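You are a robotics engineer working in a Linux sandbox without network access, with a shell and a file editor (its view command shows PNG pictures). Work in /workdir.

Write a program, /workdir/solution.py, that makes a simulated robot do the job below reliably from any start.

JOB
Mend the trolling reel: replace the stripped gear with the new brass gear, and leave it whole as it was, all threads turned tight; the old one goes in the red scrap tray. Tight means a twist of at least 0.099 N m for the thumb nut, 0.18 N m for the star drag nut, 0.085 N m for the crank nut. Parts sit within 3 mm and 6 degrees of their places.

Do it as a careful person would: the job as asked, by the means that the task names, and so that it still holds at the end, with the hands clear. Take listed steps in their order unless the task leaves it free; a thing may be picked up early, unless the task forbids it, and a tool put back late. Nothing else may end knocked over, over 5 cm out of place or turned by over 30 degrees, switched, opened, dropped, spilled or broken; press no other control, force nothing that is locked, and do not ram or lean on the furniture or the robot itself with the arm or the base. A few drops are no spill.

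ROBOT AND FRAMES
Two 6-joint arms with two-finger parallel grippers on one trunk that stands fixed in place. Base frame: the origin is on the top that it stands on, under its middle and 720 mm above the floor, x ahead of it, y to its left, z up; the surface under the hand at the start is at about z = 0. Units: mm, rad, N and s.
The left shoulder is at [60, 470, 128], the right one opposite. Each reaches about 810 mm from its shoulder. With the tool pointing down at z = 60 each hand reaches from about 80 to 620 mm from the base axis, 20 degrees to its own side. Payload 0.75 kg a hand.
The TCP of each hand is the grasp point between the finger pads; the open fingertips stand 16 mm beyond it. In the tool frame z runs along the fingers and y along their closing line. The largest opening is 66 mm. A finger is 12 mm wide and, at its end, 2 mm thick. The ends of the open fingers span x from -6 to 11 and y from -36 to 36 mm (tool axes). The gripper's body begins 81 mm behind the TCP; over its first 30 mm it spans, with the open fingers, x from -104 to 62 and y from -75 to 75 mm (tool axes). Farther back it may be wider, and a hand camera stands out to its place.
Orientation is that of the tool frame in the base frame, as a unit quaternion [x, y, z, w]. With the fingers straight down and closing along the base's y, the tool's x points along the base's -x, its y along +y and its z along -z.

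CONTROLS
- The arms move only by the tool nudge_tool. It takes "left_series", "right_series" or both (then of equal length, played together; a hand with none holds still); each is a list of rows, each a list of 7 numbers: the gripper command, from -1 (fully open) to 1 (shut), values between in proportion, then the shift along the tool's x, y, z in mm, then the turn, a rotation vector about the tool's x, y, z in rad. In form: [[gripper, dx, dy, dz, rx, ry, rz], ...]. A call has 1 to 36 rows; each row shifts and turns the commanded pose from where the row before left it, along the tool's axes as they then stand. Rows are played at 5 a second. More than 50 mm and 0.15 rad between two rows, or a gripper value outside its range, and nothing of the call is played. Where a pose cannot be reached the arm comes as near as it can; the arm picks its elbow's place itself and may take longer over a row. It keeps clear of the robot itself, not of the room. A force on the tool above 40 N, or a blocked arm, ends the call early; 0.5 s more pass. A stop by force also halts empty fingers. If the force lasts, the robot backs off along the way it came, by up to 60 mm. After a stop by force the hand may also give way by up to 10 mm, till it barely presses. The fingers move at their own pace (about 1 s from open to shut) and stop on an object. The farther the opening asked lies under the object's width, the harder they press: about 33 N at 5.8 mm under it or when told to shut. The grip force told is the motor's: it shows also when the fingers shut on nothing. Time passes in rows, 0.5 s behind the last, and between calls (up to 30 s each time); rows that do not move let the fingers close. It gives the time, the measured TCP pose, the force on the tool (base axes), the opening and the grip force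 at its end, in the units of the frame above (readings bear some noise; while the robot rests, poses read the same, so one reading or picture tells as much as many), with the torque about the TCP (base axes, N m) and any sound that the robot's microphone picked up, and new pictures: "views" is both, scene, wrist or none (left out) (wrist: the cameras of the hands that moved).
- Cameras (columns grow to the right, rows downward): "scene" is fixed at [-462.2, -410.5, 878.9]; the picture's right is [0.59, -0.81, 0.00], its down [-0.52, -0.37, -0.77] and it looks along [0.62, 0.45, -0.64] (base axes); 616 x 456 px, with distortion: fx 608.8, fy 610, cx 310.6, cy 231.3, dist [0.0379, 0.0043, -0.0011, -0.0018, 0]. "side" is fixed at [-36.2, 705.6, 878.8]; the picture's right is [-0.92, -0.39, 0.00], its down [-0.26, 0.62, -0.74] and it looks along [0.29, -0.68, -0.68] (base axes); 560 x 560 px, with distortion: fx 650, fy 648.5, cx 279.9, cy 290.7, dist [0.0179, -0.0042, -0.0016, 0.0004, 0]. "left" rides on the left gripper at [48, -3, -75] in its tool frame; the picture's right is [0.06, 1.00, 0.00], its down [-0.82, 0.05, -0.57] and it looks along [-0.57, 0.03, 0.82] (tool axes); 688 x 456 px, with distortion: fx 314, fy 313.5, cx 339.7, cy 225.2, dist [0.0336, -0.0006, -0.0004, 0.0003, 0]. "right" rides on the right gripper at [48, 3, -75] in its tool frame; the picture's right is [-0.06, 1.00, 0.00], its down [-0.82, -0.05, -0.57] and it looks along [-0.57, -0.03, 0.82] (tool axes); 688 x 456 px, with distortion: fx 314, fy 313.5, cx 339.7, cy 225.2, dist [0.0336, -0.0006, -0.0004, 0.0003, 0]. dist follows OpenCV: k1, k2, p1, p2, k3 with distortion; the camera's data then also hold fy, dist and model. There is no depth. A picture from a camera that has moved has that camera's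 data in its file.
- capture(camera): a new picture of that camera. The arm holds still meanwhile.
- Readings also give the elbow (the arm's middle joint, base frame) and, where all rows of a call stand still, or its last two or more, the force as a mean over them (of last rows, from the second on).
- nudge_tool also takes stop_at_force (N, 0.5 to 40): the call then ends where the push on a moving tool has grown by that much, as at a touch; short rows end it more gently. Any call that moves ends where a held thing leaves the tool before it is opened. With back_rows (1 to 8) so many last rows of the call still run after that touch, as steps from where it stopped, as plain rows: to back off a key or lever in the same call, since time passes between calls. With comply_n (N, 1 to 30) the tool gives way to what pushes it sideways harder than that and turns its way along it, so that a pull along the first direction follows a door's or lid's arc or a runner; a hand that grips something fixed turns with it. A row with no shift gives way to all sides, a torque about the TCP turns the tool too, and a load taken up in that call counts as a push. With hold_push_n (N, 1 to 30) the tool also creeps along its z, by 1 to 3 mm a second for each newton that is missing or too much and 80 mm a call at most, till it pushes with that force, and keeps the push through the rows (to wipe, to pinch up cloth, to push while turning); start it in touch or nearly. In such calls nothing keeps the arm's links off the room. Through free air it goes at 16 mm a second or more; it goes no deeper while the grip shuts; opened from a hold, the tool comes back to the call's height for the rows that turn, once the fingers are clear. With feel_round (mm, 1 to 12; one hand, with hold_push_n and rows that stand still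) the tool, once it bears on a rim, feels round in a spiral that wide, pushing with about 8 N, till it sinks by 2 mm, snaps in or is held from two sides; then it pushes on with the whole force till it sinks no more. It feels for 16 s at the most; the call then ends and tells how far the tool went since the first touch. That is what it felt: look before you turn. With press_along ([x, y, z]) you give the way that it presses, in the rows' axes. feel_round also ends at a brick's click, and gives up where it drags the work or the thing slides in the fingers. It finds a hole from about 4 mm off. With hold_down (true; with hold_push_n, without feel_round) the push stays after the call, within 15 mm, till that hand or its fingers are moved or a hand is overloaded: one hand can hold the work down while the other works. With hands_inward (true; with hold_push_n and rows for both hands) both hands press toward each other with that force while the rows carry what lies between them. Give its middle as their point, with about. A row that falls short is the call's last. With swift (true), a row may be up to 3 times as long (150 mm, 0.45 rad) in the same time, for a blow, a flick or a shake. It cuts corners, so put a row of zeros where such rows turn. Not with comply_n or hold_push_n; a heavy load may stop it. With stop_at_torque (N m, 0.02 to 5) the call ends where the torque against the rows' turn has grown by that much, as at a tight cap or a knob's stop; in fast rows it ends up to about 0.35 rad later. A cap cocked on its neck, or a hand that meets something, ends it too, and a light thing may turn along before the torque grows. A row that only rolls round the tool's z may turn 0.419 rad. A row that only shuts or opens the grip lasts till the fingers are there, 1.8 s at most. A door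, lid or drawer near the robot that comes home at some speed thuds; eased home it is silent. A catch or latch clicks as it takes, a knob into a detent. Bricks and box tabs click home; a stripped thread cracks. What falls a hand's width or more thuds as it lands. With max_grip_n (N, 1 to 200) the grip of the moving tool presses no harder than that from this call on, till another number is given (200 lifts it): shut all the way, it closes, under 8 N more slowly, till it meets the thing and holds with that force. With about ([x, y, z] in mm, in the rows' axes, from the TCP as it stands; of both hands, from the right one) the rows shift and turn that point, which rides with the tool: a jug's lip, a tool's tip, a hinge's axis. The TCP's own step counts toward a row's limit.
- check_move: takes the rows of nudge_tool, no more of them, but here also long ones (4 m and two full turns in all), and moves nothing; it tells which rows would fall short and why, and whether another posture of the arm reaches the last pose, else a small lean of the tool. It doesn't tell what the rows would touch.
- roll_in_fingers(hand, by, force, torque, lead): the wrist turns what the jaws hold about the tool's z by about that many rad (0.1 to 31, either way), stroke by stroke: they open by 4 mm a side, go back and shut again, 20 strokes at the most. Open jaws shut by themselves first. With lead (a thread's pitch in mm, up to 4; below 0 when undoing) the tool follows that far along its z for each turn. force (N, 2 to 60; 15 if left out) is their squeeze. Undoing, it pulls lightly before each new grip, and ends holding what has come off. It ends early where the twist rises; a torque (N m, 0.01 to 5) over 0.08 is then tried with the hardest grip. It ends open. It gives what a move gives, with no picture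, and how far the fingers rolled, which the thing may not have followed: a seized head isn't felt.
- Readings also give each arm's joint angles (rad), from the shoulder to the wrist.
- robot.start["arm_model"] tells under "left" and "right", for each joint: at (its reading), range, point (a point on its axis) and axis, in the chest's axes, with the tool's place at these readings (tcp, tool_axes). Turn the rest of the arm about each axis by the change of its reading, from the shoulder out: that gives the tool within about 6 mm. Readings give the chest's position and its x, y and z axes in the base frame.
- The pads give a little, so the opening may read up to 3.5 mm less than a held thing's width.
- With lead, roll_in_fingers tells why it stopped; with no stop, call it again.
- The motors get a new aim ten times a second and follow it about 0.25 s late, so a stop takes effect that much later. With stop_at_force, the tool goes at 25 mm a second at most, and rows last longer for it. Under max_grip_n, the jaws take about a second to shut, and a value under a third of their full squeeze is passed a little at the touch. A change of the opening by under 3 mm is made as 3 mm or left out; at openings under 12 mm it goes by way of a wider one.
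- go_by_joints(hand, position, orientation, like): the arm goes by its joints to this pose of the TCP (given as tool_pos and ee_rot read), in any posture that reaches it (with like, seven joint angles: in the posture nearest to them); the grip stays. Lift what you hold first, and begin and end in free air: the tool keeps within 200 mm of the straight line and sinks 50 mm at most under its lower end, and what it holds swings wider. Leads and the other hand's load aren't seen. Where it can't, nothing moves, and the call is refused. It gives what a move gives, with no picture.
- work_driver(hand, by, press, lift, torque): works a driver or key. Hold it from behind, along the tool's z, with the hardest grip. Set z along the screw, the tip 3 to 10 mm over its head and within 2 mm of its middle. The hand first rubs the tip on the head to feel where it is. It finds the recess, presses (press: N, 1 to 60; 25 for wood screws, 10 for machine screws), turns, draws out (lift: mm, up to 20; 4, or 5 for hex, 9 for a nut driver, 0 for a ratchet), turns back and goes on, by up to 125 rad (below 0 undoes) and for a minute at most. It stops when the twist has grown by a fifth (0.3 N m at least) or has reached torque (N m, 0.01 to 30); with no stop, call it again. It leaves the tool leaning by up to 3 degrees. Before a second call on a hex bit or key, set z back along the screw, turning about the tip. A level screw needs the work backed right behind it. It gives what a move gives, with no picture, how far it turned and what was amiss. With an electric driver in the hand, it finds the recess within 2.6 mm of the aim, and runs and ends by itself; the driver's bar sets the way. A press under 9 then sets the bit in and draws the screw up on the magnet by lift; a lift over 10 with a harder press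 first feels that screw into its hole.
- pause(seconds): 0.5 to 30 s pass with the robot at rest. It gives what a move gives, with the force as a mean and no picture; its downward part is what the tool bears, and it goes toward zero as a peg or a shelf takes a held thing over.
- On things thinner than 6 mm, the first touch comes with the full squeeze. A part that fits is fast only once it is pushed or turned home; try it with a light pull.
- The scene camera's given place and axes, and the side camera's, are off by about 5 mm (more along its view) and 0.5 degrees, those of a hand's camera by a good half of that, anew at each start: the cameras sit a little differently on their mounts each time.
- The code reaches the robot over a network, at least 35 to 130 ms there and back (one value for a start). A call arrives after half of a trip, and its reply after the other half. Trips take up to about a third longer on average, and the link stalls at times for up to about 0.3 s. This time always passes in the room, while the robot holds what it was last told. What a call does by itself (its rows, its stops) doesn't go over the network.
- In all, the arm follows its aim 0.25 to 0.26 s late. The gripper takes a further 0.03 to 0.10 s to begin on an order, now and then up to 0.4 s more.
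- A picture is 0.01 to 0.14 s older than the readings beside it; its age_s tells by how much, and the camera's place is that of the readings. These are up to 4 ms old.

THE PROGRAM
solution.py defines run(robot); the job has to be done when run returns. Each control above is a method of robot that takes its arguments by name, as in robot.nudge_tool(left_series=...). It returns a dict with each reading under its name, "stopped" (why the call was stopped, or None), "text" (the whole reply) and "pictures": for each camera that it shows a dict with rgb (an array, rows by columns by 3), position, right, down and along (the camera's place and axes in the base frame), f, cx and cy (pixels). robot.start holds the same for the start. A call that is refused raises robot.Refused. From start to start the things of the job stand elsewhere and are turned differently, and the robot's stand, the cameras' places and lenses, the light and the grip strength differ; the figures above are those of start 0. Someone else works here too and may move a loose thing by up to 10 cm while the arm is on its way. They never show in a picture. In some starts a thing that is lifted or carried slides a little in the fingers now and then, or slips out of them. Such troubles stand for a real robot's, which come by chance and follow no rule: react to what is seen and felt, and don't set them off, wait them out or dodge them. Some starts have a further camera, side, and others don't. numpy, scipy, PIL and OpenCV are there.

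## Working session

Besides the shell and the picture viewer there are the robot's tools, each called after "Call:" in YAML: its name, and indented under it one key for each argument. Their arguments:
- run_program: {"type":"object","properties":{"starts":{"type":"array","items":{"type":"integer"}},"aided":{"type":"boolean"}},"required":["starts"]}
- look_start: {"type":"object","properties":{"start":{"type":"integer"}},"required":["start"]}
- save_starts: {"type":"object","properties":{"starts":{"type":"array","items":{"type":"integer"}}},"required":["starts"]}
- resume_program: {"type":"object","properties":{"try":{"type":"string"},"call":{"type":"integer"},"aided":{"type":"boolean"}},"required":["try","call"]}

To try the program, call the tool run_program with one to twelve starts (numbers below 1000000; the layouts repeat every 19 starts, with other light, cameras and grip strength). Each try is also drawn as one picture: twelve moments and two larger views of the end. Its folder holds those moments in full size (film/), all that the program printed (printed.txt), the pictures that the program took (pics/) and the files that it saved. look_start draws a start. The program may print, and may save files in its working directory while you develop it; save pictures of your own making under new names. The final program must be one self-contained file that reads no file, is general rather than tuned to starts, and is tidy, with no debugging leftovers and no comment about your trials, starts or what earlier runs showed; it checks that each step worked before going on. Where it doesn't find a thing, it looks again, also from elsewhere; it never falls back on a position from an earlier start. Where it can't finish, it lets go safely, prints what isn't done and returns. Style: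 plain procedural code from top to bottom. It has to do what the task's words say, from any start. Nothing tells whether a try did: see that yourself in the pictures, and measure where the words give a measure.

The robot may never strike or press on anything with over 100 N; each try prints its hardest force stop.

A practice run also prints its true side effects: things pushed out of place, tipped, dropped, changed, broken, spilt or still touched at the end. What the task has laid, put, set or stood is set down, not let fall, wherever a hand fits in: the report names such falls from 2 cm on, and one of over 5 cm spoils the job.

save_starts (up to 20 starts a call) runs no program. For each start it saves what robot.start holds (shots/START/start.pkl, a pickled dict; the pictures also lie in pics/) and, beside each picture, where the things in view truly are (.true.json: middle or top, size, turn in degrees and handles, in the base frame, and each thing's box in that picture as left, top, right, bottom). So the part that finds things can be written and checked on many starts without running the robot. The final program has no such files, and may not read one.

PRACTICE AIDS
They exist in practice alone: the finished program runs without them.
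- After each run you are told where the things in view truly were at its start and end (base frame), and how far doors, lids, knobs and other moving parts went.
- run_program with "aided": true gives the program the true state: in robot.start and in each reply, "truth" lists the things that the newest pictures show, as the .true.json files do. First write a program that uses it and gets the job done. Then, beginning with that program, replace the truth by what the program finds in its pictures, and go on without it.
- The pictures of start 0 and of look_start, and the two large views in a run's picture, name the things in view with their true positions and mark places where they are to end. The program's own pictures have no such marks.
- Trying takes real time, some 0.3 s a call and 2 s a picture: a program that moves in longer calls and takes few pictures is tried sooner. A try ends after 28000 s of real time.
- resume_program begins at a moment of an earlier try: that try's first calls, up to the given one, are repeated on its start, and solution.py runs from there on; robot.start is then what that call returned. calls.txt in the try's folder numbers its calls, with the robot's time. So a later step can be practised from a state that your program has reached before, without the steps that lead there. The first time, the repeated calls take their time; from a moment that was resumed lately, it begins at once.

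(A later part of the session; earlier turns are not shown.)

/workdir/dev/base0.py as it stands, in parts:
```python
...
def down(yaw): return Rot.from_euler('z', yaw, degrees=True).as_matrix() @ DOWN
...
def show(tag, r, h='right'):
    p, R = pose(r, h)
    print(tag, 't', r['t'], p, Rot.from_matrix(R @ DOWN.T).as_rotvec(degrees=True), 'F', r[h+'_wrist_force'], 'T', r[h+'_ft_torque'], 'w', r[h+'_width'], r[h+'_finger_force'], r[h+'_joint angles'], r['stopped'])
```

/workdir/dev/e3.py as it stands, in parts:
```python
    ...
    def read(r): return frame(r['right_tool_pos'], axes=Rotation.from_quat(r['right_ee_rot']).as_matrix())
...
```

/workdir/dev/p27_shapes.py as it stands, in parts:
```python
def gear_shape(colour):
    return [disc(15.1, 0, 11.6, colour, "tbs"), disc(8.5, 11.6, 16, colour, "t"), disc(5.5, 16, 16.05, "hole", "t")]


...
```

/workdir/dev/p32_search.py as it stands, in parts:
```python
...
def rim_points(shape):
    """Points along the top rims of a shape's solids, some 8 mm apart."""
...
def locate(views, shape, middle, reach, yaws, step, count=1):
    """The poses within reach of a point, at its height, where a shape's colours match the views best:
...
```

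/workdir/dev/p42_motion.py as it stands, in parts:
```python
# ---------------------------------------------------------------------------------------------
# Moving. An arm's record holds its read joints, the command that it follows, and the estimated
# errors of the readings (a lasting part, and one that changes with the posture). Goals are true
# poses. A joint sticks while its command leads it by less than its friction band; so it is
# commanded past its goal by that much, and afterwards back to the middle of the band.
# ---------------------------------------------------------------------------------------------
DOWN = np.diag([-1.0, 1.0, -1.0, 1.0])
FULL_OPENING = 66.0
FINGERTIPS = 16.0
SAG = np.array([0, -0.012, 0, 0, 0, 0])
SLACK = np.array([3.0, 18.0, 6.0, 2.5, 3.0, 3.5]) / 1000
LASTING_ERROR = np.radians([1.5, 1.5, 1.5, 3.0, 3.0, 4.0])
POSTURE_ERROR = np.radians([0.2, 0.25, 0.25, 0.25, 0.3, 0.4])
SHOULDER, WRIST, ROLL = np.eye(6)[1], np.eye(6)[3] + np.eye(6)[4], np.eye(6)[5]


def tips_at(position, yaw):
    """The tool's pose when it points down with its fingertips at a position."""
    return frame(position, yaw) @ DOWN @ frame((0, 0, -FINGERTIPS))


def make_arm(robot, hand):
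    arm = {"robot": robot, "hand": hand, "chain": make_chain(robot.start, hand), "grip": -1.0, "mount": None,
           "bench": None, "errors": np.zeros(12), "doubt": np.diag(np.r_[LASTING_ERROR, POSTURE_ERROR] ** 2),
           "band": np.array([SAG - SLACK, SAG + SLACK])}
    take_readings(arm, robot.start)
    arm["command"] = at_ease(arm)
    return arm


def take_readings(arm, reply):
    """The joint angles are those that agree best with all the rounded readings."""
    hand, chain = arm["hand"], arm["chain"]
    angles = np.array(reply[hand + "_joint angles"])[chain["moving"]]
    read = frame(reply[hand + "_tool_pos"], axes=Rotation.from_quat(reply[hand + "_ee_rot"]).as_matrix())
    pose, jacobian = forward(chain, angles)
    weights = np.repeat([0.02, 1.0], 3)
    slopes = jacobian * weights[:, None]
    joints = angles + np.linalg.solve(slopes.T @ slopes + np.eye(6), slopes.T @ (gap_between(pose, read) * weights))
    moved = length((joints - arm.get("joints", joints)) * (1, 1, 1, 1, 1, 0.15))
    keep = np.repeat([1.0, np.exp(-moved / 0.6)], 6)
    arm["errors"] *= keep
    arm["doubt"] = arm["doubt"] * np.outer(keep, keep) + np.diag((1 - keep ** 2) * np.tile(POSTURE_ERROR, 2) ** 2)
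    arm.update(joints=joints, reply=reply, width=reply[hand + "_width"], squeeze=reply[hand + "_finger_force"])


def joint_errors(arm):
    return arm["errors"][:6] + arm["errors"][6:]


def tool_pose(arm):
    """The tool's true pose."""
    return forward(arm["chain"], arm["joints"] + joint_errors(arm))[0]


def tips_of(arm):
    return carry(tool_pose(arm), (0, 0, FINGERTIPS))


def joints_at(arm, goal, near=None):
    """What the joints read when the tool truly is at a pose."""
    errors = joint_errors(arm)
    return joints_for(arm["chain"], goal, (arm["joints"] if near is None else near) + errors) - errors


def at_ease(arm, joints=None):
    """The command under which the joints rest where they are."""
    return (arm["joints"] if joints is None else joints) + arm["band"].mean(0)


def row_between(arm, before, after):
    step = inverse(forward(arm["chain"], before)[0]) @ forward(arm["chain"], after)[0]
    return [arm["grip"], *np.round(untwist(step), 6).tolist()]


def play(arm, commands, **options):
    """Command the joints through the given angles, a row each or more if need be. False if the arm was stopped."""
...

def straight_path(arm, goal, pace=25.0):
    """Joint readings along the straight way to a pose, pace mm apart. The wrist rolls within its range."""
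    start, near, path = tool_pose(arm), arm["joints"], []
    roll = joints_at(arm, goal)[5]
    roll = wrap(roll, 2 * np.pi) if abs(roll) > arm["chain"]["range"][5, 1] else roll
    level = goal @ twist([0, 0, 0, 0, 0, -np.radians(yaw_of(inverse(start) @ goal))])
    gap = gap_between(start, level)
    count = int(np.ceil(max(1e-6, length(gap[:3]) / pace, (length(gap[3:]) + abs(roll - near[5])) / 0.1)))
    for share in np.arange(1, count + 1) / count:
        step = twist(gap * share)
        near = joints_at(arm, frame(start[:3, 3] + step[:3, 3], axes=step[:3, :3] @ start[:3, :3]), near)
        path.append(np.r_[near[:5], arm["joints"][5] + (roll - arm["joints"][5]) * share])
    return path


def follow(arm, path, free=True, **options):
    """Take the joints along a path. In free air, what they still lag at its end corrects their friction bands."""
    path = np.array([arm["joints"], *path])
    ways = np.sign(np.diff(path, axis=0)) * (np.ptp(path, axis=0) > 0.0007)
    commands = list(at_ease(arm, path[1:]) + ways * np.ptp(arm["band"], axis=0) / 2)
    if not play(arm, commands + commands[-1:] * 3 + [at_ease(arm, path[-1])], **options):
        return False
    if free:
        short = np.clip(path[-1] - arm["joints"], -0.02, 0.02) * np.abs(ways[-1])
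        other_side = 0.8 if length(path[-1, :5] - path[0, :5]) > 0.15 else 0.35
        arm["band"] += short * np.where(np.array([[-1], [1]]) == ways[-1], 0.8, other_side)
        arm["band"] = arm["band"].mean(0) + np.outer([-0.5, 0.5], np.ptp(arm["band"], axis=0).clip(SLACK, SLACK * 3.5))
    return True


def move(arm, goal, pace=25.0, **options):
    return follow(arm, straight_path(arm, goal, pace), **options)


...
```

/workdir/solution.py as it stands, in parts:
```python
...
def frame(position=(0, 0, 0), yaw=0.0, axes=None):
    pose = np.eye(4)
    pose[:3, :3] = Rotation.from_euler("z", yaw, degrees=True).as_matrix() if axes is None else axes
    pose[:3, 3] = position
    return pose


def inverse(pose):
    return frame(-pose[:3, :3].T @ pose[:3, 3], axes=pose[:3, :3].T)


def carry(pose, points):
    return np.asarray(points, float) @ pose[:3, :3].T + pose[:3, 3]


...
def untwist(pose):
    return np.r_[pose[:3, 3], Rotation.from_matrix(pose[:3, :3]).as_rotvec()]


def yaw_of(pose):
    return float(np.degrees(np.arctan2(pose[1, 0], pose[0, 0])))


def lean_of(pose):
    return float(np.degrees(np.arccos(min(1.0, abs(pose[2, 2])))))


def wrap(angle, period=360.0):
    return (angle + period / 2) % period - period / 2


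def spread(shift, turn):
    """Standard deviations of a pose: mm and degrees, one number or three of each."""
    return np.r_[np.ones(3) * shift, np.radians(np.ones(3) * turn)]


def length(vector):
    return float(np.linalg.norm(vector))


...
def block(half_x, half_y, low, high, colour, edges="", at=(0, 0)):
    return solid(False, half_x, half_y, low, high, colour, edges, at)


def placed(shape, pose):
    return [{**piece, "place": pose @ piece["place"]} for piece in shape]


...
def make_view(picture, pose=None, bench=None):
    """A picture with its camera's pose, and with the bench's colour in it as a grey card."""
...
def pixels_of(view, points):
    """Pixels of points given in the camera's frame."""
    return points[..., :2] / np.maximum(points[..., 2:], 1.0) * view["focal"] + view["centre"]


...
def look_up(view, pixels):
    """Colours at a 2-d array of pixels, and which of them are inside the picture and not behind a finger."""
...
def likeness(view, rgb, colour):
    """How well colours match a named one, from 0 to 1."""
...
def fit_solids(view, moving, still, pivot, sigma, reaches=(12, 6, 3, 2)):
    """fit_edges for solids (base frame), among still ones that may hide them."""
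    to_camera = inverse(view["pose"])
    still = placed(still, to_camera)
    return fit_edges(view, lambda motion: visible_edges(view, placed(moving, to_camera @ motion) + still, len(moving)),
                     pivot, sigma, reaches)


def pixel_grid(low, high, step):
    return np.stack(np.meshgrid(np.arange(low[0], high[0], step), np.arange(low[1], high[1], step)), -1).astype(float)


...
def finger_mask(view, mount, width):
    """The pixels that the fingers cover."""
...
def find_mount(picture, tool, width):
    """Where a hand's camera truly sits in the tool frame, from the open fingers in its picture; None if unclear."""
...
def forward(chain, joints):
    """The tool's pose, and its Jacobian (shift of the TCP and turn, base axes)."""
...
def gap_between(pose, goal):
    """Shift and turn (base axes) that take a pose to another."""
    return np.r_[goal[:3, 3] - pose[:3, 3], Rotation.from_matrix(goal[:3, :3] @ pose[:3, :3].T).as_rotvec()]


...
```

```bash
cd /workdir && python3 - <<'EOF'
import re
p='dev/p42_motion.py'; s=open(p).read()
s=s.replace('''# Moving. An arm's record holds its read joints, the command that it follows, and the estimated
# errors of the readings (a lasting part, and one that changes with the posture). Goals are true
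# poses. A joint sticks while its command leads it by less than its friction band; so it is
# commanded past its goal by that much, and afterwards back to the middle of the band.''','''# Moving. An arm's record holds its read joints, the command that it follows, and its estimated
# errors: of the joints (a lasting part, and one that changes with the posture), of the base's
# place and of the camera's mount. Goals are true poses. A joint sticks while its command leads
# it by less than its friction band; so it is commanded past its goal by that much, and
# afterwards back to the middle of the band.''')
s=s.replace('''FINGERTIPS = 16.0
''','''FINGERTIPS = frame((0, 0, 16))
ROLL_LIMIT = 2.92
''')
s=s.replace('''LASTING_ERROR = np.radians([1.5, 1.5, 1.5, 3.0, 3.0, 4.0])
POSTURE_ERROR = np.radians([0.2, 0.25, 0.25, 0.25, 0.3, 0.4])
''','''POSTURE_ERROR = np.radians([0.2, 0.25, 0.25, 0.25, 0.3, 0.4])
ERRORS = np.r_[np.radians([2.0, 1.5, 1.5, 3.0, 3.0, 4.0]), POSTURE_ERROR, 8, 8, 0.5, spread(0.3, 0.35)]
''')
s=s.replace("frame((0, 0, -FINGERTIPS))","inverse(FINGERTIPS)")
s=s.replace('''"errors": np.zeros(12), "doubt": np.diag(np.r_[LASTING_ERROR, POSTURE_ERROR] ** 2),''','''"errors": np.zeros(21), "doubt": np.diag(ERRORS ** 2),''')
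s=s.replace('''    keep = np.repeat([1.0, np.exp(-moved / 0.6)], 6)
''','''    keep = np.repeat([1.0, np.exp(-moved / 0.6), 1.0], [6, 6, 9])
''').replace("np.tile(POSTURE_ERROR, 2) ** 2","ERRORS ** 2")
s=s.replace('''arm["errors"][6:]''','''arm["errors"][6:12]''')
s=s.replace('''    return forward(arm["chain"], arm["joints"] + joint_errors(arm))[0]''','''    return frame(arm["errors"][12:15]) @ forward(arm["chain"], arm["joints"] + joint_errors(arm))[0]''')
s=s.replace('''    return carry(tool_pose(arm), (0, 0, FINGERTIPS))''','''    return (tool_pose(arm) @ FINGERTIPS)[:3, 3]''')
s=s.replace('''    errors = joint_errors(arm)
    return joints_for''','''    errors, goal = joint_errors(arm), frame(-arm["errors"][12:15]) @ goal
    return joints_for''')
a=s.index('def straight_path'); b=s.index('def follow')
s=s[:a]+'''def roll_for(arm, goal):
    """What the last joint reads (rad) when the tool points down in a pose."""
    out = goal[:2, 3] - arm["chain"]["points"][0, :2]
    turn = np.radians(yaw_of(goal @ DOWN)) - np.arctan2(out[1], out[0])
    return wrap(turn * np.sign(arm["chain"]["axes"][5, 2]) - joint_errors(arm)[5], 2 * np.pi)


def ceiling(arm, place):
    """The greatest height over a place that the TCP reaches with the tool pointing down."""
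    shoulder, elbow, _, wrist, tcp = arm["chain"]["points"][1:]
    reach = length(elbow - shoulder) + length(wrist - elbow) - 10
    return shoulder[2] - length(tcp - wrist) + np.sqrt(max(0.0, reach ** 2 - length(place[:2] - shoulder[:2]) ** 2))


def straight_path(arm, goal, pace=25.0):
    """Joint readings along the straight way to a pose, pace mm apart. The wrist rolls within its range."""
    start, near, path = tool_pose(arm), arm["joints"], []
    roll = roll_for(arm, goal)
    roll += wrap(joints_at(arm, goal, np.r_[near[:5], roll])[5] - roll, 2 * np.pi)
    level = goal @ twist([0, 0, 0, 0, 0, -np.radians(yaw_of(inverse(start) @ goal))])
    gap = gap_between(start, level)
    count = int(np.ceil(max(1e-6, length(gap[:3]) / pace, length(gap[3:]) / 0.1, abs(roll - near[5]) / 0.11)))
    for share in np.arange(1, count + 1) / count:
        step = twist(gap * share)
        place = start[:3, 3] + step[:3, 3]
        place[2] = min(place[2], ceiling(arm, place))
        near = joints_at(arm, frame(place, axes=step[:3, :3] @ start[:3, :3]), near)
        path.append(np.r_[near[:5], arm["joints"][5] + (roll - arm["joints"][5]) * share])
    return path


'''+s[b:]
a=s.index('def move(')
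s=s[:a]+'''def move(arm, goal, pace=25.0, free=True):
    if not follow(arm, straight_path(arm, goal, pace), free):
        raise RuntimeError(f"the {arm['hand']} arm was stopped: {arm['reply']['stopped']}")


def raised(pose, height):
    return frame((0, 0, height)) @ pose


def travel(arm, goal):
    """Go up, across above the reel, and down to a pose."""
    here = tool_pose(arm)
    if length(goal[:2, 3] - here[:2, 3]) > 30:
        if here[2, 3] < TRAVEL_HEIGHT - 10:
            move(arm, raised(here, TRAVEL_HEIGHT - here[2, 3]))
        move(arm, raised(goal, max(0.0, TRAVEL_HEIGHT - goal[2, 3])))
    move(arm, goal)


def in_reach(arm, goal):
    """Whether the robot says that the arm can come down to a pose without meeting itself."""
    high = raised(goal, min(TRAVEL_HEIGHT, ceiling(arm, goal[:3, 3])) - goal[2, 3])
    above = straight_path(arm, high, 500)[-1]
    steps = [*np.linspace(arm["command"], above, 4), joints_at(arm, goal, above)]
    rows = [row_between(arm, before, after) for before, after in zip(steps, steps[1:])]
    return "short" not in arm["robot"].check_move(**{arm["hand"] + "_series": rows})["text"]


def miss(arm, goal):
    """How far the fingertips are from where a pose would have them: sideways and in height (mm), and in angle."""
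    gap = (goal @ FINGERTIPS)[:3, 3] - tips_of(arm)
    return length(gap[:2]), abs(gap[2]), float(np.degrees(length(gap_between(tool_pose(arm), goal)[3:])))


def shake(arm, command, size=1.0):
    """End on a command by a dying swing of the wrist, which shakes its joints loose."""
    play(arm, [command + WRIST * swing * size / 1000 for swing in (-13, 11, -9, 8, -6, 4, -2, 0)])


def trim(arm, goal):
    """Shift the fingertips sideways with the wrist alone."""
    pose, jacobian = forward(arm["chain"], arm["joints"] + joint_errors(arm))
    slopes = jacobian[:2, 3:5] + np.cross(jacobian[3:, 3:5].T, pose[:3, :3] @ FINGERTIPS[:3, 3]).T[:2]
    step = np.linalg.lstsq(slopes, (goal @ FINGERTIPS)[:2, 3] - tips_of(arm)[:2], rcond=None)[0]
    shake(arm, np.r_[at_ease(arm)[:3], arm["command"][3:5] + step * 0.75, arm["command"][5]])


def settle(arm, goal, within=0.45, height=1.0):
    """Go to a pose in free air, and trim until the readings say that the tool is there."""
    for _ in range(12):
        off = miss(arm, goal)
        if off[0] > 2.5 or off[1] > height or off[2] > 1.2:
            move(arm, goal, 20.0)
        elif off[0] > within:
            trim(arm, goal)
        else:
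            return


def swing_for(arm, joints, height):
    """The turn of the shoulder alone that lifts the tool by a height."""
    return SHOULDER * height / forward(arm["chain"], joints)[1][2, 1]


def swung_up(arm, goal, height):
    """The pose from which the shoulder alone brings the tool down to a goal."""
    joints = straight_path(arm, goal, 500)[-1] + joint_errors(arm)
    return frame(arm["errors"][12:15]) @ forward(arm["chain"], joints + swing_for(arm, joints, height))[0]


def swing(arm, height, rows=4):
    """Lift the tool, or lower it, by the shoulder alone, while the other joints stick. Returns how far it went."""
    before, turn = tips_of(arm)[2], swing_for(arm, arm["joints"], height)
    command = at_ease(arm) + np.sign(turn) * np.ptp(arm["band"], axis=0) / 2
    play(arm, [command + turn * min(1, (k + 1) / rows) for k in range(rows + 2)])
    return tips_of(arm)[2] - before


def ease(arm):
    play(arm, [at_ease(arm)] * 2)


def set_grip(arm, opening, force=40):
    arm["grip"] = float(np.clip(1 - 2 * opening / FULL_OPENING, -1, 1))
    play(arm, [at_ease(arm)] * (4 if opening else 7), max_grip_n=force)


def roll(arm, angle, pace=0.4, **options):
    """Turn the last joint by an angle (rad; the right hand's is clockwise from above) and leave the others be."""
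    count = int(np.ceil(abs(angle) / pace + 1e-9))
    return play(arm, [arm["command"] + ROLL * angle * min(k + 1, count) / count for k in range(count + 1)], **options)


'''
s=s.replace("ROLL_LIMIT = 2.92\n","ROLL_LIMIT = 2.92\nTRAVEL_HEIGHT = 212.0\n")
open(p,'w').write(s)
EOF
cat > dev/p28_parts.py <<'EOF'
def make_part(name, shape, seat, clear, grip, width, opening, period, **more):
    """clear: the height of the tip of its pin. grip: the fingertips' height on it, the tool's yaw, and how far its
    axis lies toward the camera. period: the turn by which it looks the same."""
    return {"name": name, "shape": shape, "seat": frame(seat), "clear": clear, "width": width, "opening": opening,
            "grip": tips_at((0, 0, grip[0]), grip[1]) @ frame((-grip[2], 0, 0)), "period": period,
            "seat_period": period, "gate": clear, "pitch": 0, "place": "reel", "pose": None, **more}


def make_parts():
    """The parts in the order of taking them off. gate: the height at which the pin begins to guide a part closely.
    A nut has a pitch, the height at which its thread takes, and the twist that it is to be tightened to."""
    return [make_part("crank nut", CRANK_NUT, (0, 0, 145), 154, (5, 0, 0), 16.6, 28, 5, pitch=1.0, thread=151.3, twist=0.17),
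            make_part("crank", CRANK, (0, 0, 137), 154, (1, 90, 3), 18.7, 34, 180),
            make_part("star drag nut", STAR, (0, 0, 116), 154, (8.5, 0, 0), 50.7, 64, 72, pitch=1.0, thread=123.3,
                      twist=0.3, gate=144),
            *[make_part("thumb nut", THUMB_NUT, (28, 31 * y, 104), 113, (8, 0, 0), 14.6, 25, 5, pitch=0.8, thread=109.3,
                        twist=0.17) for y in SIDES],
            make_part("side cover", COVER, (0, 0, 84), 154, (22.5, 90, 3), 29.1, 44, 360, gate=114),
            make_part("old gear", gear_shape("brown"), (0, 0, 84), 154, (4, 0, 2), 29.4, 44, 5, seat_period=180),
            make_part("new gear", gear_shape("gold"), (0, 0, 84), 154, (4, 0, 2), 29.4, 44, 5, seat_period=180,
                      gate=144, place="lost")]


EOF
git init -q 2>/dev/null; mv dev/p28_parts.py dev/p50_parts.py
cat > dev/p44_look.py <<'EOF'
def camera_mount(arm):
    return FINGERTIPS @ twist(arm["errors"][15:]) @ inverse(FINGERTIPS) @ arm["mount"]


def hand_view(arm):
    """A new picture of a hand's camera, with the camera's estimated true pose."""
    play(arm, [arm["command"]], views="wrist")
    view = make_view(arm["reply"]["pictures"][arm["hand"]], tool_pose(arm) @ camera_mount(arm), arm["bench"])
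    view["blind"] = finger_mask(view, arm["mount"], arm["width"])
    return view


def error_slopes(arm, pivot):
    """How the camera, taken as turning about a pivot, moves with each of the arm's errors."""
    tool, tips = tool_pose(arm), tips_of(arm)
    joints, mount = forward(arm["chain"], arm["joints"] + joint_errors(arm))[1], np.kron(np.eye(2), tool[:3, :3])
    joints[:3] += np.cross(joints[3:].T, pivot - tool[:3, 3]).T
    mount[:3] += np.cross(mount[3:].T, pivot - tips).T
    return np.hstack([joints, joints, np.eye(6)[:, :3], mount])


def correct(arm, view, pivot, motion, covariance):
    """Kalman step on the arm's errors: fixed things appear in a view as if they had made a motion."""
    slopes = error_slopes(arm, pivot[:3, 3])
    gain = arm["doubt"] @ slopes.T @ np.linalg.inv(slopes @ arm["doubt"] @ slopes.T + covariance)
    arm["errors"] += gain @ gap_between(pivot, inverse(motion) @ pivot)
    arm["doubt"] -= gain @ slopes @ arm["doubt"]
    view["pose"] = tool_pose(arm) @ camera_mount(arm)


def calibrate(arm, view, landmarks, others, pivot):
    """Correct the arm's errors, and the view's pose, by the edges of fixed things. False if they don't show."""
    slopes = error_slopes(arm, pivot[:3, 3])
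    sigma = np.sqrt(np.diag(slopes @ arm["doubt"] @ slopes.T)) * 1.5 + spread(1.0, 0.4)
    fit = fit_solids(view, landmarks, others, pivot, sigma, (20, 12, 6, 3, 2) if sigma[:3].max() > 7 else (10, 5, 3, 2))
    if fit["share"] < 0.5 or fit["matched"] < 40:
        return False
    correct(arm, view, pivot, fit["motion"], fit["covariance"] * 4 + np.diag(spread(0.1, 0.1) ** 2))
    return True


EOF
cat > dev/p52_watch.py <<'EOF'
# ---------------------------------------------------------------------------------------------
# Keeping track. The job's record holds the reel's pose, the parts, and what else stands about.
# A part's place is the reel, the bench, the tray, a hand (left or right), or lost.
# ---------------------------------------------------------------------------------------------


def solids_of(job, places, without=None):
    return [piece for part in job["parts"] if part["place"] in places and part is not without
            for piece in placed(part["shape"], part["pose"])]


def scenery(job, without=None):
    return placed(REEL, job["reel"]) + solids_of(job, ("reel", "bench", "tray"), without)


def look(arm, job, without=None):
    """A new view from a hand, calibrated on the reel and the parts on it but for one that is being worked on."""
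    view = hand_view(arm)
    pivot, held = frame(carry(job["reel"], (20, 0, 110))), None
    others = solids_of(job, ("bench", "tray"))
    for part in job["parts"]:
        if part["place"] == arm["hand"]:
            part["pose"], held = tool_pose(arm) @ part["held"], part
        if part is held or part is without and part["place"] == "reel":
            others += placed(part["shape"], part["pose"])
    view["calibrated"] = calibrate(arm, view, placed(REEL, job["reel"]) + solids_of(job, ("reel",), without), others, pivot)
    if held:
        held["pose"] = tool_pose(arm) @ held["held"]
    return view


def fit_part(view, job, part, pose, sigma, reaches=(12, 6, 3, 2)):
    """Refine a guess at a part's pose; sigma is in the axes of the tool that grips it. Returns the share of its edges
    that the view has, and the pose."""
    fit = fit_solids(view, placed(part["shape"], pose), scenery(job, part), pose @ part["grip"] @ FINGERTIPS, sigma, reaches)
    return fit["share"] * min(1.0, fit["matched"] / 20), fit["motion"] @ pose


def turn_sigma(part, sigma):
    return sigma if part["period"] > 10 else 0.01


def sight(view, job, part, middle, reach, yaws):
    """Look for an upright part within reach of a point. If it shows, its pose is noted."""
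    step = max(1.0, length(view["pose"][:3, 3] - middle) / 150)
    known = [other["pose"][:2, 3] for other in job["parts"] if other is not part and other["place"] == part["place"] == "bench"]
    best, found = 0.55, None
    for match, guess in locate([view], part["shape"], middle, reach, yaws, step, 4):
        if match > 0.25 and all(length(guess[:2, 3] - place) > 12 for place in known):
            share, pose = fit_part(view, job, part, guess, spread((3, 3, 2), (0.2, 0.2, turn_sigma(part, 6))))
            if share > best:
                best, found = share, frame(pose[:3, 3], yaw_of(pose))
    if found is not None:
        part["pose"] = found
    return found is not None


def inspect_held(arm, job, part):
    """Measure how a part lies in the fingers. Returns the view."""
    if abs(arm["width"] - part["width"]) > 3.5:
        raise RuntimeError(f"the {part['name']} is not in the fingers")
    view = look(arm, job)
    share, pose = fit_part(view, job, part, part["pose"], spread((1.5, 0.5, 0.8), (0.4, 0.8, turn_sigma(part, 2))))
    if share > 0.5:
        part["pose"], part["held"] = pose, inverse(tool_pose(arm)) @ pose
    return view


EOF
cat > dev/p54_plan.py <<'EOF'
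# ---------------------------------------------------------------------------------------------
# Finding room for the hand and for the parts.
# ---------------------------------------------------------------------------------------------


def obstacles(job, without=None):
    return rim_points(scenery(job, without) + POST + [piece for name, shape in (("leaflet", LEAFLET), ("tray", TRAY))
                                                      if name in job for piece in placed(shape, job[name])])


def clearance(tool, opening, points):
    """How far sideways the hand stays from those points that are high enough to meet it."""
    x, y, z = carry(inverse(tool), points).T
    boxes = ((-17, 14, opening / 2 + 11, 24), (-35, 22, opening / 2 + 25, -1), (0, 72, 24, -57), (-104, 62, 75, -73))
    return min(np.maximum(np.maximum(back - x, x - front), abs(y) - side)[z < bottom].min(initial=100.0)
               for back, front, side, bottom in boxes)


def turned(pose, period):
    """The poses in which a part looks the same, the least turned first."""
    return [pose @ frame(yaw=yaw) for yaw in sorted(wrap(np.arange(0, 360, period)), key=abs)]


def facing(arm, poses, grip, wanted):
    """That one of a part's poses for which the wrist's roll is nearest to a wanted one, and within its range."""
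    rolls = np.array([roll_for(arm, pose @ grip) for pose in poses])
    return poses[np.argmin(abs(rolls - wanted) + 10 * (abs(rolls) > ROLL_LIMIT + 0.03))]


def roomiest(arm, part, poses, points):
    """Those of a part's poses on the bench that the hand can take, each with its merit, the best first."""
    tools = [pose @ part["grip"] for pose in poses]
    merits = [min(22.0, clearance(tool, part["opening"], points)) - 2 * abs(roll_for(arm, tool)) for tool in tools]
    return sorted([(merit, pose) for merit, pose, tool in zip(merits, poses, tools)
                   if abs(roll_for(arm, tool)) < ROLL_LIMIT and ceiling(arm, tool[:3, 3]) > tool[2, 3] + 45],
                  key=lambda option: -option[0])


def bare_bench(views, pose, radius):
    """Whether the bench is seen bare, in one view or another, all round a place."""
    grid = pixel_grid((-radius, -radius), (radius + 1,) * 2, radius / 4)
    spots = carry(pose, np.dstack([grid, np.zeros(grid.shape[:2])]))
    looks = [look_up(view, pixels_of(view, carry(inverse(view["pose"]), spots))) for view in views]
    return np.max([likeness(view, rgb, "bench") * seen > 0.4 for view, (rgb, seen) in zip(views, looks)], 0).mean() > 0.94


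def free_spot(arms, job, part):
    """A pose on the bench for a part, near the reel, where these arms all have room for their hands."""
    points, rim, options = obstacles(job, part), rim_points(part["shape"]), []
    low, high = rim[:, :2].min(0), rim[:, :2].max(0)
    for spot in pixel_grid((0, -420), (331, 421), 15).reshape(-1, 2):
        from_reel = length(spot - job["reel"][:2, 3])
        if from_reel > 300 or any(ceiling(arm, spot) < 110 or length(spot - arm["chain"]["points"][0, :2]) < 175 for arm in arms):
            continue
        near = points[np.hypot(*(points[:, :2] - spot).T) < 170]
        for merit, pose in roomiest(arms[0], part, turned(frame((*spot, 0)), 30), near)[:3]:
            local = carry(inverse(pose), near)[:, :2]
            room = np.maximum(low - local, local - high).max(1).min(initial=100.0)
            if room > 12 and merit > 0:
                options.append((merit + 0.7 * min(room, 35) - 0.04 * from_reel, pose))
    for _, pose in sorted(options, key=lambda option: -option[0]):
        if (bare_bench(job["views"], pose @ frame((*(low + high) / 2, 0)), (high - low).min() / 2 + 12)
                and in_reach(arms[0], pose @ part["grip"])):
            return pose
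    raise RuntimeError(f"there is no room on the bench for the {part['name']}")


EOF
cat > dev/p60_bench.py <<'EOF'
# ---------------------------------------------------------------------------------------------
# Taking parts from the bench and setting them down.
# ---------------------------------------------------------------------------------------------


def height_of(part):
    return rim_points(part["shape"])[:, 2].max()


def over(part, tool, gap):
    """A gripping pose, raised till the fingertips are a gap above the part."""
    return raised(tool, height_of(part) - (part["grip"] @ FINGERTIPS)[2, 3] + gap)


def close_on(arm, part, force):
    set_grip(arm, 0, force)
    if abs(arm["width"] - part["width"]) > 2.5:
        raise RuntimeError(f"the fingers did not close on the {part['name']}")


def take_hold(arm, part):
    part["place"], part["held"] = arm["hand"], inverse(tool_pose(arm)) @ part["pose"]


def let_go(arm, part, place):
    ease(arm)
    part["pose"], part["place"] = tool_pose(arm) @ part["held"], place
    set_grip(arm, part["opening"])


def best_grip(arm, job, part):
    """Turn the record of a part on the bench to that like pose for which the hand has the most room."""
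    poses = turned(part["pose"], max(10, part["period"]))
    options = roomiest(arm, part, poses, obstacles(job, part))
    options.sort(key=lambda option: 0.04 * abs(wrap(yaw_of(option[1]) - yaw_of(part["pose"]))) - option[0])
    for _, pose in options:
        if in_reach(arm, pose @ part["grip"]):
            part["pose"] = pose
            return
    raise RuntimeError(f"the {part['name']} is out of reach")


def near_yaws(part):
    return yaw_of(part["pose"]) + np.array([0, -8, 8, -16, 16][:5 if part["period"] > 10 else 1])


def pick_up(arm, job, part):
    best_grip(arm, job, part)
    set_grip(arm, min(FULL_OPENING, part["opening"] + 16))
    travel(arm, over(part, part["pose"] @ part["grip"], 45))
    if not sight(look(arm, job), job, part, part["pose"][:3, 3], 20, near_yaws(part)):
        raise RuntimeError(f"the {part['name']} is not where it was")
    settle(arm, over(part, part["pose"] @ part["grip"], 8), 1.0, 2.0)
    if not sight(look(arm, job), job, part, part["pose"][:3, 3], 8, near_yaws(part)):
        raise RuntimeError(f"the {part['name']} is not where it was")
    set_grip(arm, part["opening"])
    settle(arm, raised(part["pose"] @ part["grip"], max(0.0, 3 - (part["grip"] @ FINGERTIPS)[2, 3])), 0.6)
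    close_on(arm, part, 30)
    take_hold(arm, part)
    move(arm, raised(tool_pose(arm), 25), 8)
    inspect_held(arm, job, part)


def set_down(arm, job, part, pose, place):
    """Stand the held part at a pose, feeling for what it stands on."""
    travel(arm, raised(pose @ inverse(part["held"]), 45))
    inspect_held(arm, job, part)
    goal = pose @ inverse(part["held"])
    settle(arm, raised(goal, 7), 1.5)
    for depth in (2.5, 5.5, 8.5):
        move(arm, raised(goal, -depth), 2.5, free=False)
        if tips_of(arm)[2] > (goal @ FINGERTIPS)[2, 3] - depth + 1.5:
            break
    let_go(arm, part, place)
    move(arm, over(part, tool_pose(arm), 20), 6)
    part["pose"] = frame(part["pose"][:3, 3], yaw_of(part["pose"]))
    if not sight(look(arm, job), job, part, part["pose"][:3, 3], 15, near_yaws(part)):
        raise RuntimeError(f"the {part['name']} does not stand where it was set down")


EOF
cat > dev/p62_reel.py <<'EOF'
# ---------------------------------------------------------------------------------------------
# Taking parts off the reel and putting them back.
# ---------------------------------------------------------------------------------------------


def on_axis(job, part, height, yaw):
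    """A part's pose on its pin."""
    return frame((*(job["reel"] @ part["seat"])[:2, 3], height), yaw)


def aim_at(arm, job, part, wanted_roll):
    """Measure a part on the reel anew. Returns the gripping pose that is nearest to a wanted roll of the wrist."""
    view = look(arm, job, part if part["period"] > 10 else None)
    if part["period"] > 10:
        share, pose = fit_part(view, job, part, part["pose"], spread((0.6, 0.6, 1.0), (0.3, 0.3, 8)))
        if share > 0.5:
            part["pose"] = on_axis(job, part, part["pose"][2, 3], yaw_of(pose))
    part["pose"] = facing(arm, turned(part["pose"], part["seat_period"]), part["grip"], wanted_roll)
    return part["pose"] @ part["grip"]


def come_to(arm, job, part, wanted_roll):
    """Bring the open fingers from wherever they are round a part on the reel."""
    set_grip(arm, part["opening"])
    part["pose"] = facing(arm, turned(part["pose"], part["seat_period"]), part["grip"], wanted_roll)
    tool = part["pose"] @ part["grip"]
    travel(arm, raised(tool, TRAVEL_HEIGHT - tool[2, 3]))
    settle(arm, over(part, aim_at(arm, job, part, wanted_roll), 6), 1.0, 2.0)
    settle(arm, aim_at(arm, job, part, wanted_roll), 0.7)
    settle(arm, aim_at(arm, job, part, wanted_roll), 0.5)


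def stroke(arm, part, angle, pace=0.4, **options):
    """Turn a gripped nut with the wrist. False if the turn was stopped."""
    before = arm["joints"][5]
    done = roll(arm, angle, pace, **options)
    turn = arm["joints"][5] - before
    part["pose"] = raised(part["pose"] @ frame(yaw=-np.degrees(turn)), -part["pitch"] * turn / (2 * np.pi))
    return done


def comes_away(arm):
    """Pull lightly on what the fingers hold."""
    free = swing(arm, 9, 2) > 5
    ease(arm)
    return free


def shift_grip(arm, job, part, wanted_roll):
    """Open the fingers round a nut and roll them back for another stroke."""
    set_grip(arm, part["opening"])
    part["pose"] = facing(arm, turned(part["pose"], part["seat_period"]), part["grip"], wanted_roll)
    roll(arm, roll_for(arm, part["pose"] @ part["grip"]) - arm["joints"][5])
    settle(arm, aim_at(arm, job, part, wanted_roll) if part["period"] > 10 else part["pose"] @ part["grip"], 0.7, 1.5)


def unscrew(arm, job, part):
    for count in range(14):
        close_on(arm, part, 20 if count else 40)
        stroke(arm, part, -ROLL_LIMIT - arm["joints"][5])
        part["pose"][2, 3] = min(part["pose"][2, 3], part["thread"])
        take_hold(arm, part)
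        if comes_away(arm):
            return
        part["place"] = "reel"
        shift_grip(arm, job, part, ROLL_LIMIT)
    raise RuntimeError(f"the {part['name']} does not come off")


def draw_off(arm, job, part):
    """Lift the held part along its pin till it is clear of it."""
    for _ in range(12):
        pose = tool_pose(arm) @ part["held"]
        if pose[2, 3] > part["clear"] + 4:
            return
        move(arm, on_axis(job, part, min(pose[2, 3] + 20, part["clear"] + 10), yaw_of(pose)) @ inverse(part["held"]), 4, False)
    raise RuntimeError(f"the {part['name']} sticks on its pin")


def take_off(arm, job, part):
    come_to(arm, job, part, ROLL_LIMIT if part["pitch"] else 0.0)
    if part["pitch"]:
        unscrew(arm, job, part)
    else:
        close_on(arm, part, 30)
        take_hold(arm, part)
    draw_off(arm, job, part)
    inspect_held(arm, job, part)


def line_up(arm, job, part, yaw, height):
    """Hold a part 3 mm over a height on its pin, so that the shoulder alone can lower it on."""
    for _ in range(4):
        settle(arm, swung_up(arm, on_axis(job, part, height, yaw) @ inverse(part["held"]), 3), 0.35, 0.8)
        inspect_held(arm, job, part)
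        if miss(arm, swung_up(arm, on_axis(job, part, height, yaw) @ inverse(part["held"]), 3))[0] < 0.5:
            return


def foot_of(arm, part):
    return (tool_pose(arm) @ part["held"])[2, 3]


def slide_down(arm, job, part, yaw, height):
    """Lower a part along its pin to a height; where it hangs up, shake it. False if it stays up."""
    hung = 0
    while foot_of(arm, part) > height + 1.2 and hung < 3:
        before = foot_of(arm, part)
        aim = max(before - 10, height - 3)
        move(arm, on_axis(job, part, aim, yaw) @ inverse(part["held"]), 2.5, False)
        if foot_of(arm, part) > max(aim + 4, height + 1.2):
            swing(arm, -5)
            shake(arm, arm["command"], 2.0)
            ease(arm)
        hung = hung + 1 if foot_of(arm, part) > before - 2 else 0
    return hung < 3


def screw_on(arm, job, part):
    for count in range(16):
        if not stroke(arm, part, ROLL_LIMIT - arm["joints"][5], 0.2, stop_at_torque=0.1):
            return
        if count == 0 and comes_away(arm):
            raise RuntimeError(f"the {part['name']} did not take on its thread")
        part["place"] = "reel"
        shift_grip(arm, job, part, -ROLL_LIMIT)
        close_on(arm, part, 25)
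    raise RuntimeError(f"the {part['name']} does not come tight")


def put_on(arm, job, part):
    seat = facing(arm, turned(job["reel"] @ part["seat"], part["seat_period"]), inverse(part["held"]),
                  -ROLL_LIMIT if part["pitch"] else 0.0)
    yaw = yaw_of(seat)
    tool = seat @ inverse(part["held"])
    travel(arm, raised(tool, TRAVEL_HEIGHT - tool[2, 3]))
    inspect_held(arm, job, part)
    line_up(arm, job, part, yaw, part["clear"])
    if part["gate"] < part["clear"]:
        slide_down(arm, job, part, yaw, part["gate"] + 6)
        line_up(arm, job, part, yaw, part["gate"])
    swing(arm, -8)
    if not slide_down(arm, job, part, yaw, part.get("thread", seat[2, 3])):
        raise RuntimeError(f"the {part['name']} does not go down on its pin")
    if part["pitch"]:
        part["pose"] = on_axis(job, part, part["thread"], yaw)
        screw_on(arm, job, part)
    else:
        let_go(arm, part, "reel")


EOF
cat > dev/p70_survey.py <<'EOF'
# ---------------------------------------------------------------------------------------------
# Getting to know the scene and the arms.
# ---------------------------------------------------------------------------------------------


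def side_of(arm):
    return 1 if arm["hand"] == "left" else -1


def withdraw(arm):
    """Take a hand up and out to its own side."""
    here = tool_pose(arm)
    move(arm, raised(here, max(0.0, 340 - here[2, 3])))
    move(arm, tips_at((270, 440 * side_of(arm), 325), 0))


def lookout(arm, job, offset, height, yaw):
    """A pose over a place beside the reel; the offset's y and the yaw are mirrored to the arm's own side."""
    place = job["reel"][:2, 3] + (offset[0], offset[1] * side_of(arm))
    return tips_at((*place, height), -yaw * side_of(arm))


def whole_reel(job):
    """The reel with the parts that are on it, in its own frame."""
    return REEL + [piece for part in job["parts"] if part["place"] == "reel" for piece in placed(part["shape"], part["seat"])]


def find_reel(job):
    match, job["reel"] = locate(job["views"], whole_reel(job), (150, 0, 0), (200, 350), np.arange(-180, 180, 15), 4)[0]
    if match < 0.22:
        raise RuntimeError("the reel is not in sight")
    for part in job["parts"]:
        part["pose"] = job["reel"] @ part["seat"]


def get_bearings(arm, job):
    """Find a hand's camera on its mount, and calibrate the arm on the reel. Returns the views taken."""
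    set_grip(arm, FULL_OPENING)
    for offset, yaw in (((60, 150), 60), ((20, 200), 90), ((100, 220), 30)):
        move(arm, lookout(arm, job, offset, 290, yaw))
        play(arm, [arm["command"]], views="wrist")
        picture = arm["reply"]["pictures"][arm["hand"]]
        arm["bench"] = make_view(picture)["bench"]
        arm["mount"] = find_mount(picture, forward(arm["chain"], arm["joints"])[0], arm["width"])
        if arm["mount"] is not None:
            break
    else:
        raise RuntimeError(f"the {arm['hand']} camera does not show the fingers")
    views, pivot = [], frame(carry(job["reel"], (20, 0, 60)))
    for offset, height, yaw in (((30, 130), 220, 80), ((0, 200), 230, 120), ((110, 190), 220, 150), ((70, 120), 200, 20)):
        move(arm, lookout(arm, job, offset, height, yaw))
        for _ in range(0 if views else 2):
            view = hand_view(arm)
            yaws = yaw_of(job["reel"]) + np.arange(-15, 16, 5)
            seen = locate([view], whole_reel(job), job["reel"][:3, 3], 70, yaws, 2.5)[0][1]
            correct(arm, view, pivot, seen @ inverse(job["reel"]), np.diag(spread((3, 3, 12), (4, 4, 2)) ** 2))
        view = look(arm, job)
        views += [view] * view["calibrated"]
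    if len(views) < 2:
        raise RuntimeError(f"the {arm['hand']} camera does not show the reel")
    return views


def survey(arms, job):
    job["views"] = [make_view(arms["right"]["robot"].start["pictures"][name]) for name in ("scene", "side")
                    if name in arms["right"]["robot"].start["pictures"]]
    find_reel(job)
    withdraw(arms["left"])
    job["views"] += get_bearings(arms["right"], job)
    foot = LEAFLET[:2] + [block(23, 230, -1, 0, "bench", "", (3, 0))]
    job["leaflet"] = locate(job["views"], foot, (330, -100, 0), (200, 250), np.arange(-40, 41, 2.5), 5)[0][1]
    job["tray"] = locate(job["views"], TRAY, (150, 0, 0), (200, 400), np.arange(0, 180, 10), 4)[0][1]
    gear = job["parts"][-1]
    for view in job["views"][:1:-1]:
        if sight(view, job, gear, np.array([150, -150, 0]), (200, 280), [0]):
            gear["place"] = "bench"
            break


EOF
cat > dev/x_common.py <<'EOF'
import pickle, os, time, traceback
np.set_printoptions(precision=2, suppress=True, linewidth=220)
LOG = open('log.txt', 'w'); SPY = [None]; LAST = {}
def log(*a): print(SPY[0].n if SPY[0] else 0, *a, file=LOG, flush=True)
def deg6(x): return np.r_[x[:3], np.degrees(x[3:])]
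class Spy:
    def __init__(s, robot, n0=0): s.r = robot; s.start = robot.start; s.Refused = robot.Refused; s.n = n0; SPY[0] = s
    def __getattr__(s, name):
        def f(**k):
            rep = getattr(s.r, name)(**k); s.n += 1
            extra = [l for l in rep['text'].split('\n') if not l.startswith(('t:', 'left_', 'right_', 'left joints', 'right joints', 'chest', 'every row')) and 'stops so far' not in l]
            if extra and name != 'capture': log('   #', name, ' | '.join(extra)[:300])
            return rep
        return f
def st(tag, arm):
    T = tool_pose(arm); r = arm['reply']; h = arm['hand']
    log('  ', tag, 't', r['t'], 'tip', tips_of(arm).round(1), 'yaw %.1f lean %.1f' % (yaw_of(T @ DOWN), lean_of(T)), 'w', arm['width'], arm['squeeze'], 'F', r[h + '_wrist_force'], 'Tz', r[h + '_ft_torque'][2], 'q6 %.2f' % arm['joints'][5])
def keep(tag, arm, view, job=None):
    os.makedirs('v', exist_ok=True)
    pickle.dump(dict(view=view | {'rgb': view['rgb'].astype(np.uint8), 'blind': view['blind']}, tool=tool_pose(arm), mount=camera_mount(arm), width=arm['width'], joints=arm['joints'], truth=arm['reply'].get('truth'), tag=tag,
                     job=job and {k: v for k, v in job.items() if k != 'views'}), open('v/%04d.pkl' % SPY[0].n, 'wb'))
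def save(arms, job, *more):
    pickle.dump(({h: {k: v for k, v in a.items() if k not in ('robot', 'reply')} for h, a in arms.items()}, job, more), open('ck_%d.pkl' % SPY[0].n, 'wb')); log('CHECKPOINT', *more)
def load(robot, run, n):
    import glob
    arms, job, more = pickle.load(open(glob.glob(f'/workdir/runs/{run}/ck_{n}.pkl')[0], 'rb')); spy = Spy(robot, n)
    for a in arms.values(): a['robot'] = spy; a['reply'] = robot.start
    return (arms, job, *more)
TRUE = {'crank nut': 'crank nut', 'crank': 'reel crank', 'star drag nut': 'star drag nut', 'thumb nut': 'thumb nut', 'side cover': 'reel side cover', 'old gear': 'stripped gear', 'new gear': 'new brass gear'}
def truth_of(arm, part):
    c = [t for t in arm['reply'].get('truth') or [] if t['name'] == TRUE[part['name']] and 'centre' in t]
    if not c: return ''
    t = min(c, key=lambda t: length(np.array(t['centre'][:2]) - part['pose'][:2, 3]))
    return f"T {t['centre'][:2]} z{t['foot_top_z'][0]} yaw {t['yaw']} tilt {t['tilt']}"
def ps(p): return f"{p[:3, 3].round(1)} yaw {yaw_of(p):.1f} lean {lean_of(p):.1f}"
def wrapped(name, after, before=None):
    if name not in globals(): return
    f = globals()[name]
    def g(*a, **k):
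        n = SPY[0].n
        if before: before(*a, **k)
        r = f(*a, **k); after(r, SPY[0].n - n, *a, **k); return r
    globals()[name] = g
wrapped('fit_solids', lambda r, n, *a, **k: LAST.update(fit=r))
wrapped('hand_view', lambda r, n, arm: LAST.update(arm=arm))
def _cal(r, n, arm, view, l, o, pivot):
    f = LAST['fit']; log('   cal', r, '%.2f' % f['share'], f['matched'], deg6(gap_between(pivot, inverse(f['motion']) @ pivot)).round(1), 'err', np.degrees(joint_errors(arm)).round(1), arm['errors'][12:15].round(1), deg6(arm['errors'][15:]).round(1))
wrapped('calibrate', _cal)
wrapped('look', lambda r, n, arm, job, *a: keep('look', arm, r, job))
wrapped('fit_part', lambda r, n, view, job, part, pose, *a, **k: log('   fit', part['name'], '%.2f' % r[0], LAST['fit']['matched'], ps(r[1]), 'by', (r[1] - pose)[:3, 3].round(1), truth_of(LAST['arm'], part) if 'arm' in LAST else ''))
wrapped('locate', lambda r, n, *a, **k: log('   locate', [(round(m, 2), p[:2, 3].round().tolist(), round(yaw_of(p))) for m, p in r[:2]]))
wrapped('inspect_held', lambda r, n, arm, job, part: log('   held', (inverse(FINGERTIPS) @ part['held'])[:3, 3].round(1), deg6(untwist(part['held'] @ part['grip']))[3:].round(1)))
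wrapped('settle', lambda r, n, arm, goal, *a, **k: log('   settle', n, np.array(miss(arm, goal)).round(1), 'z %.1f' % tips_of(arm)[2]))
wrapped('set_grip', lambda r, n, arm, o, *a, **k: st('grip', arm) if not o else None)
wrapped('stroke', lambda r, n, arm, *a, **k: st(f'stroke {r}', arm))
wrapped('swing', lambda r, n, arm, h, *a, **k: st('swing %.1f -> %.1f' % (h, r), arm))
wrapped('move', lambda r, n, arm, goal, pace=25, free=True: None if free else st('push to %.1f' % (goal @ FINGERTIPS)[2, 3], arm))
wrapped('free_spot', lambda r, n, *a, **k: log('   spot', ps(r)))
for _n in ('take_off', 'set_down', 'pick_up', 'put_on', 'slide_down', 'line_up', 'draw_off', 'tighten', 'recover', 'search', 'set_upright'):
    wrapped(_n, lambda r, n, *a, _n=_n, **k: log('<', _n, n, r), lambda arm, job, part, *a, _n=_n, **k: log('>', _n, part['name']))
def snap(arm, tag, job=None):
    v = hand_view(arm); keep(tag, arm, v, job); return v
EOF
cat > dev/mk.sh <<'EOF'
#!/bin/bash
cd /workdir; cat dev/p[0-9]*.py dev/x_common.py "$@" > solution.py; python3 -m py_compile solution.py
EOF
cat > dev/e16.py <<'EOF'
def run(robot):
    robot = Spy(robot); arms = {h: make_arm(robot, h) for h in ('left', 'right')}; job = {'parts': make_parts()}; arm = arms['right']
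    job['parts'][2]['seat'] = job['parts'][2]['seat'] @ frame(yaw=90)
    try:
        survey(arms, job); log('reel', ps(job['reel']), 'leaflet', ps(job['leaflet']), 'tray', ps(job['tray']), 'gear', job['parts'][-1]['place'], ps(job['parts'][-1]['pose'])); save(arms, job, 'survey')
        for part in job['parts'][:7]:
            take_off(arm, job, part); set_down(arm, job, part, free_spot([arm] + [arms['left']] * (part['name'] == 'old gear'), job, part), 'bench'); save(arms, job, part['name'])
        for part in [job['parts'][7]] + job['parts'][5::-1]:
            pick_up(arm, job, part); save(arms, job, 'picked', part['name'])
            put_on(arm, job, part); snap(arm, 'put'); log(truth_of(arm, part)); save(arms, job, 'put', part['name'])
            if part['pitch']: break
            part['pose'] = job['reel'] @ part['seat']; move(arm, raised(tool_pose(arm), TRAVEL_HEIGHT - tool_pose(arm)[2, 3]), 8)
    except Exception:
        log(traceback.format_exc()); print(traceback.format_exc()[-600:]); save(arms, job, 'fail')
EOF
dev/mk.sh dev/e16.py; echo ok
```

```text
ok
```

Call:
run_program:
  starts: [0]
  aided: true

```text
start 0: the program ran to its end; ended at 863 s after 419 calls; force stops 0; side effects: none; picture: runs/021_start0/film.png
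truly, at the start (base frame, mm): new brass gear middle [245.0, -94.0, 8.0], turned -46.0 degrees; reel side cover middle [125.0, -110.0, 100.0], turned -90.0 degrees; reel crank middle [105.0, -110.0, 154.0], turned -90.0 degrees; thumb nut middle [133.0, -79.0, 113.0], turned -90.0 degrees; thumb nut middle [133.0, -141.0, 113.0], turned -90.0 degrees; star drag nut middle [105.0, -112.0, 123.0], turned -90.0 degrees; crank nut middle [105.0, -110.0, 153.0], turned -90.0 degrees; red scrap tray top [137.0, 147.0, 4.0], turned -85.0 degrees; rod handle leaflet middle [444.0, 630.0, 133.0], turned -90.0 degrees; reel leaflet middle [435.0, -146.0, 133.0], turned -107.0 degrees; reel seat middle [176.0, 765.0, 36.0], turned -74.0 degrees; blue trim ring middle [40.0, 633.0, 4.0], turned -121.0 degrees
truly, at the end (base frame, mm): new brass gear middle [245.0, -94.0, 8.0], turned -46.0 degrees; reel side cover middle [169.0, -284.0, 16.0], turned -90.0 degrees; reel crank middle [76.0, -282.0, 17.0], turned -89.0 degrees; thumb nut middle [211.0, -1.0, 9.0], turned -102.0 degrees; thumb nut middle [240.0, -194.0, 9.0], turned -89.0 degrees; star drag nut middle [136.0, 28.0, 7.0], turned -90.0 degrees; crank nut middle [0.0, -192.0, 8.0], turned -55.0 degrees; stripped gear middle [272.0, -28.0, 8.0], turned -24.0 degrees; red scrap tray top [137.0, 147.0, 4.0], turned -85.0 degrees; reel leaflet middle [435.0, -146.0, 133.0], turned -107.0 degrees; red scrap tray middle [137.0, 147.0, 13.0], turned -85.0 degrees; rod handle leaflet middle [444.0, 630.0, 133.0], turned -90.0 degrees
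ake_off(arm, job, part); set_down(arm, job, part, free_spot([arm] + [arms['left']] * (part['name'] == 'old gear'), job, part), 'bench'); save(arms, job, part['name'])
                              ~~~~~~~~^^^^^^^^^^^^^^^^^^^^^^^^^^^^^^^^^^^^^^^^^^^^^^^^^^^^^^^^^^^^^^^^^^^^^^^^^^^^^^^^^^^^^^^^^^^^^^^^^^^^^^
  File "solution.py", line 1290, in g
    r = f(*a, **k); after(r, SPY[0].n - n, *a, **k); return r
  File "solution.py", line 1016, in set_down
    raise RuntimeError(f"the {part['name']} does not stand where it was set down")
RuntimeError: the old gear does not stand where it was set down
```

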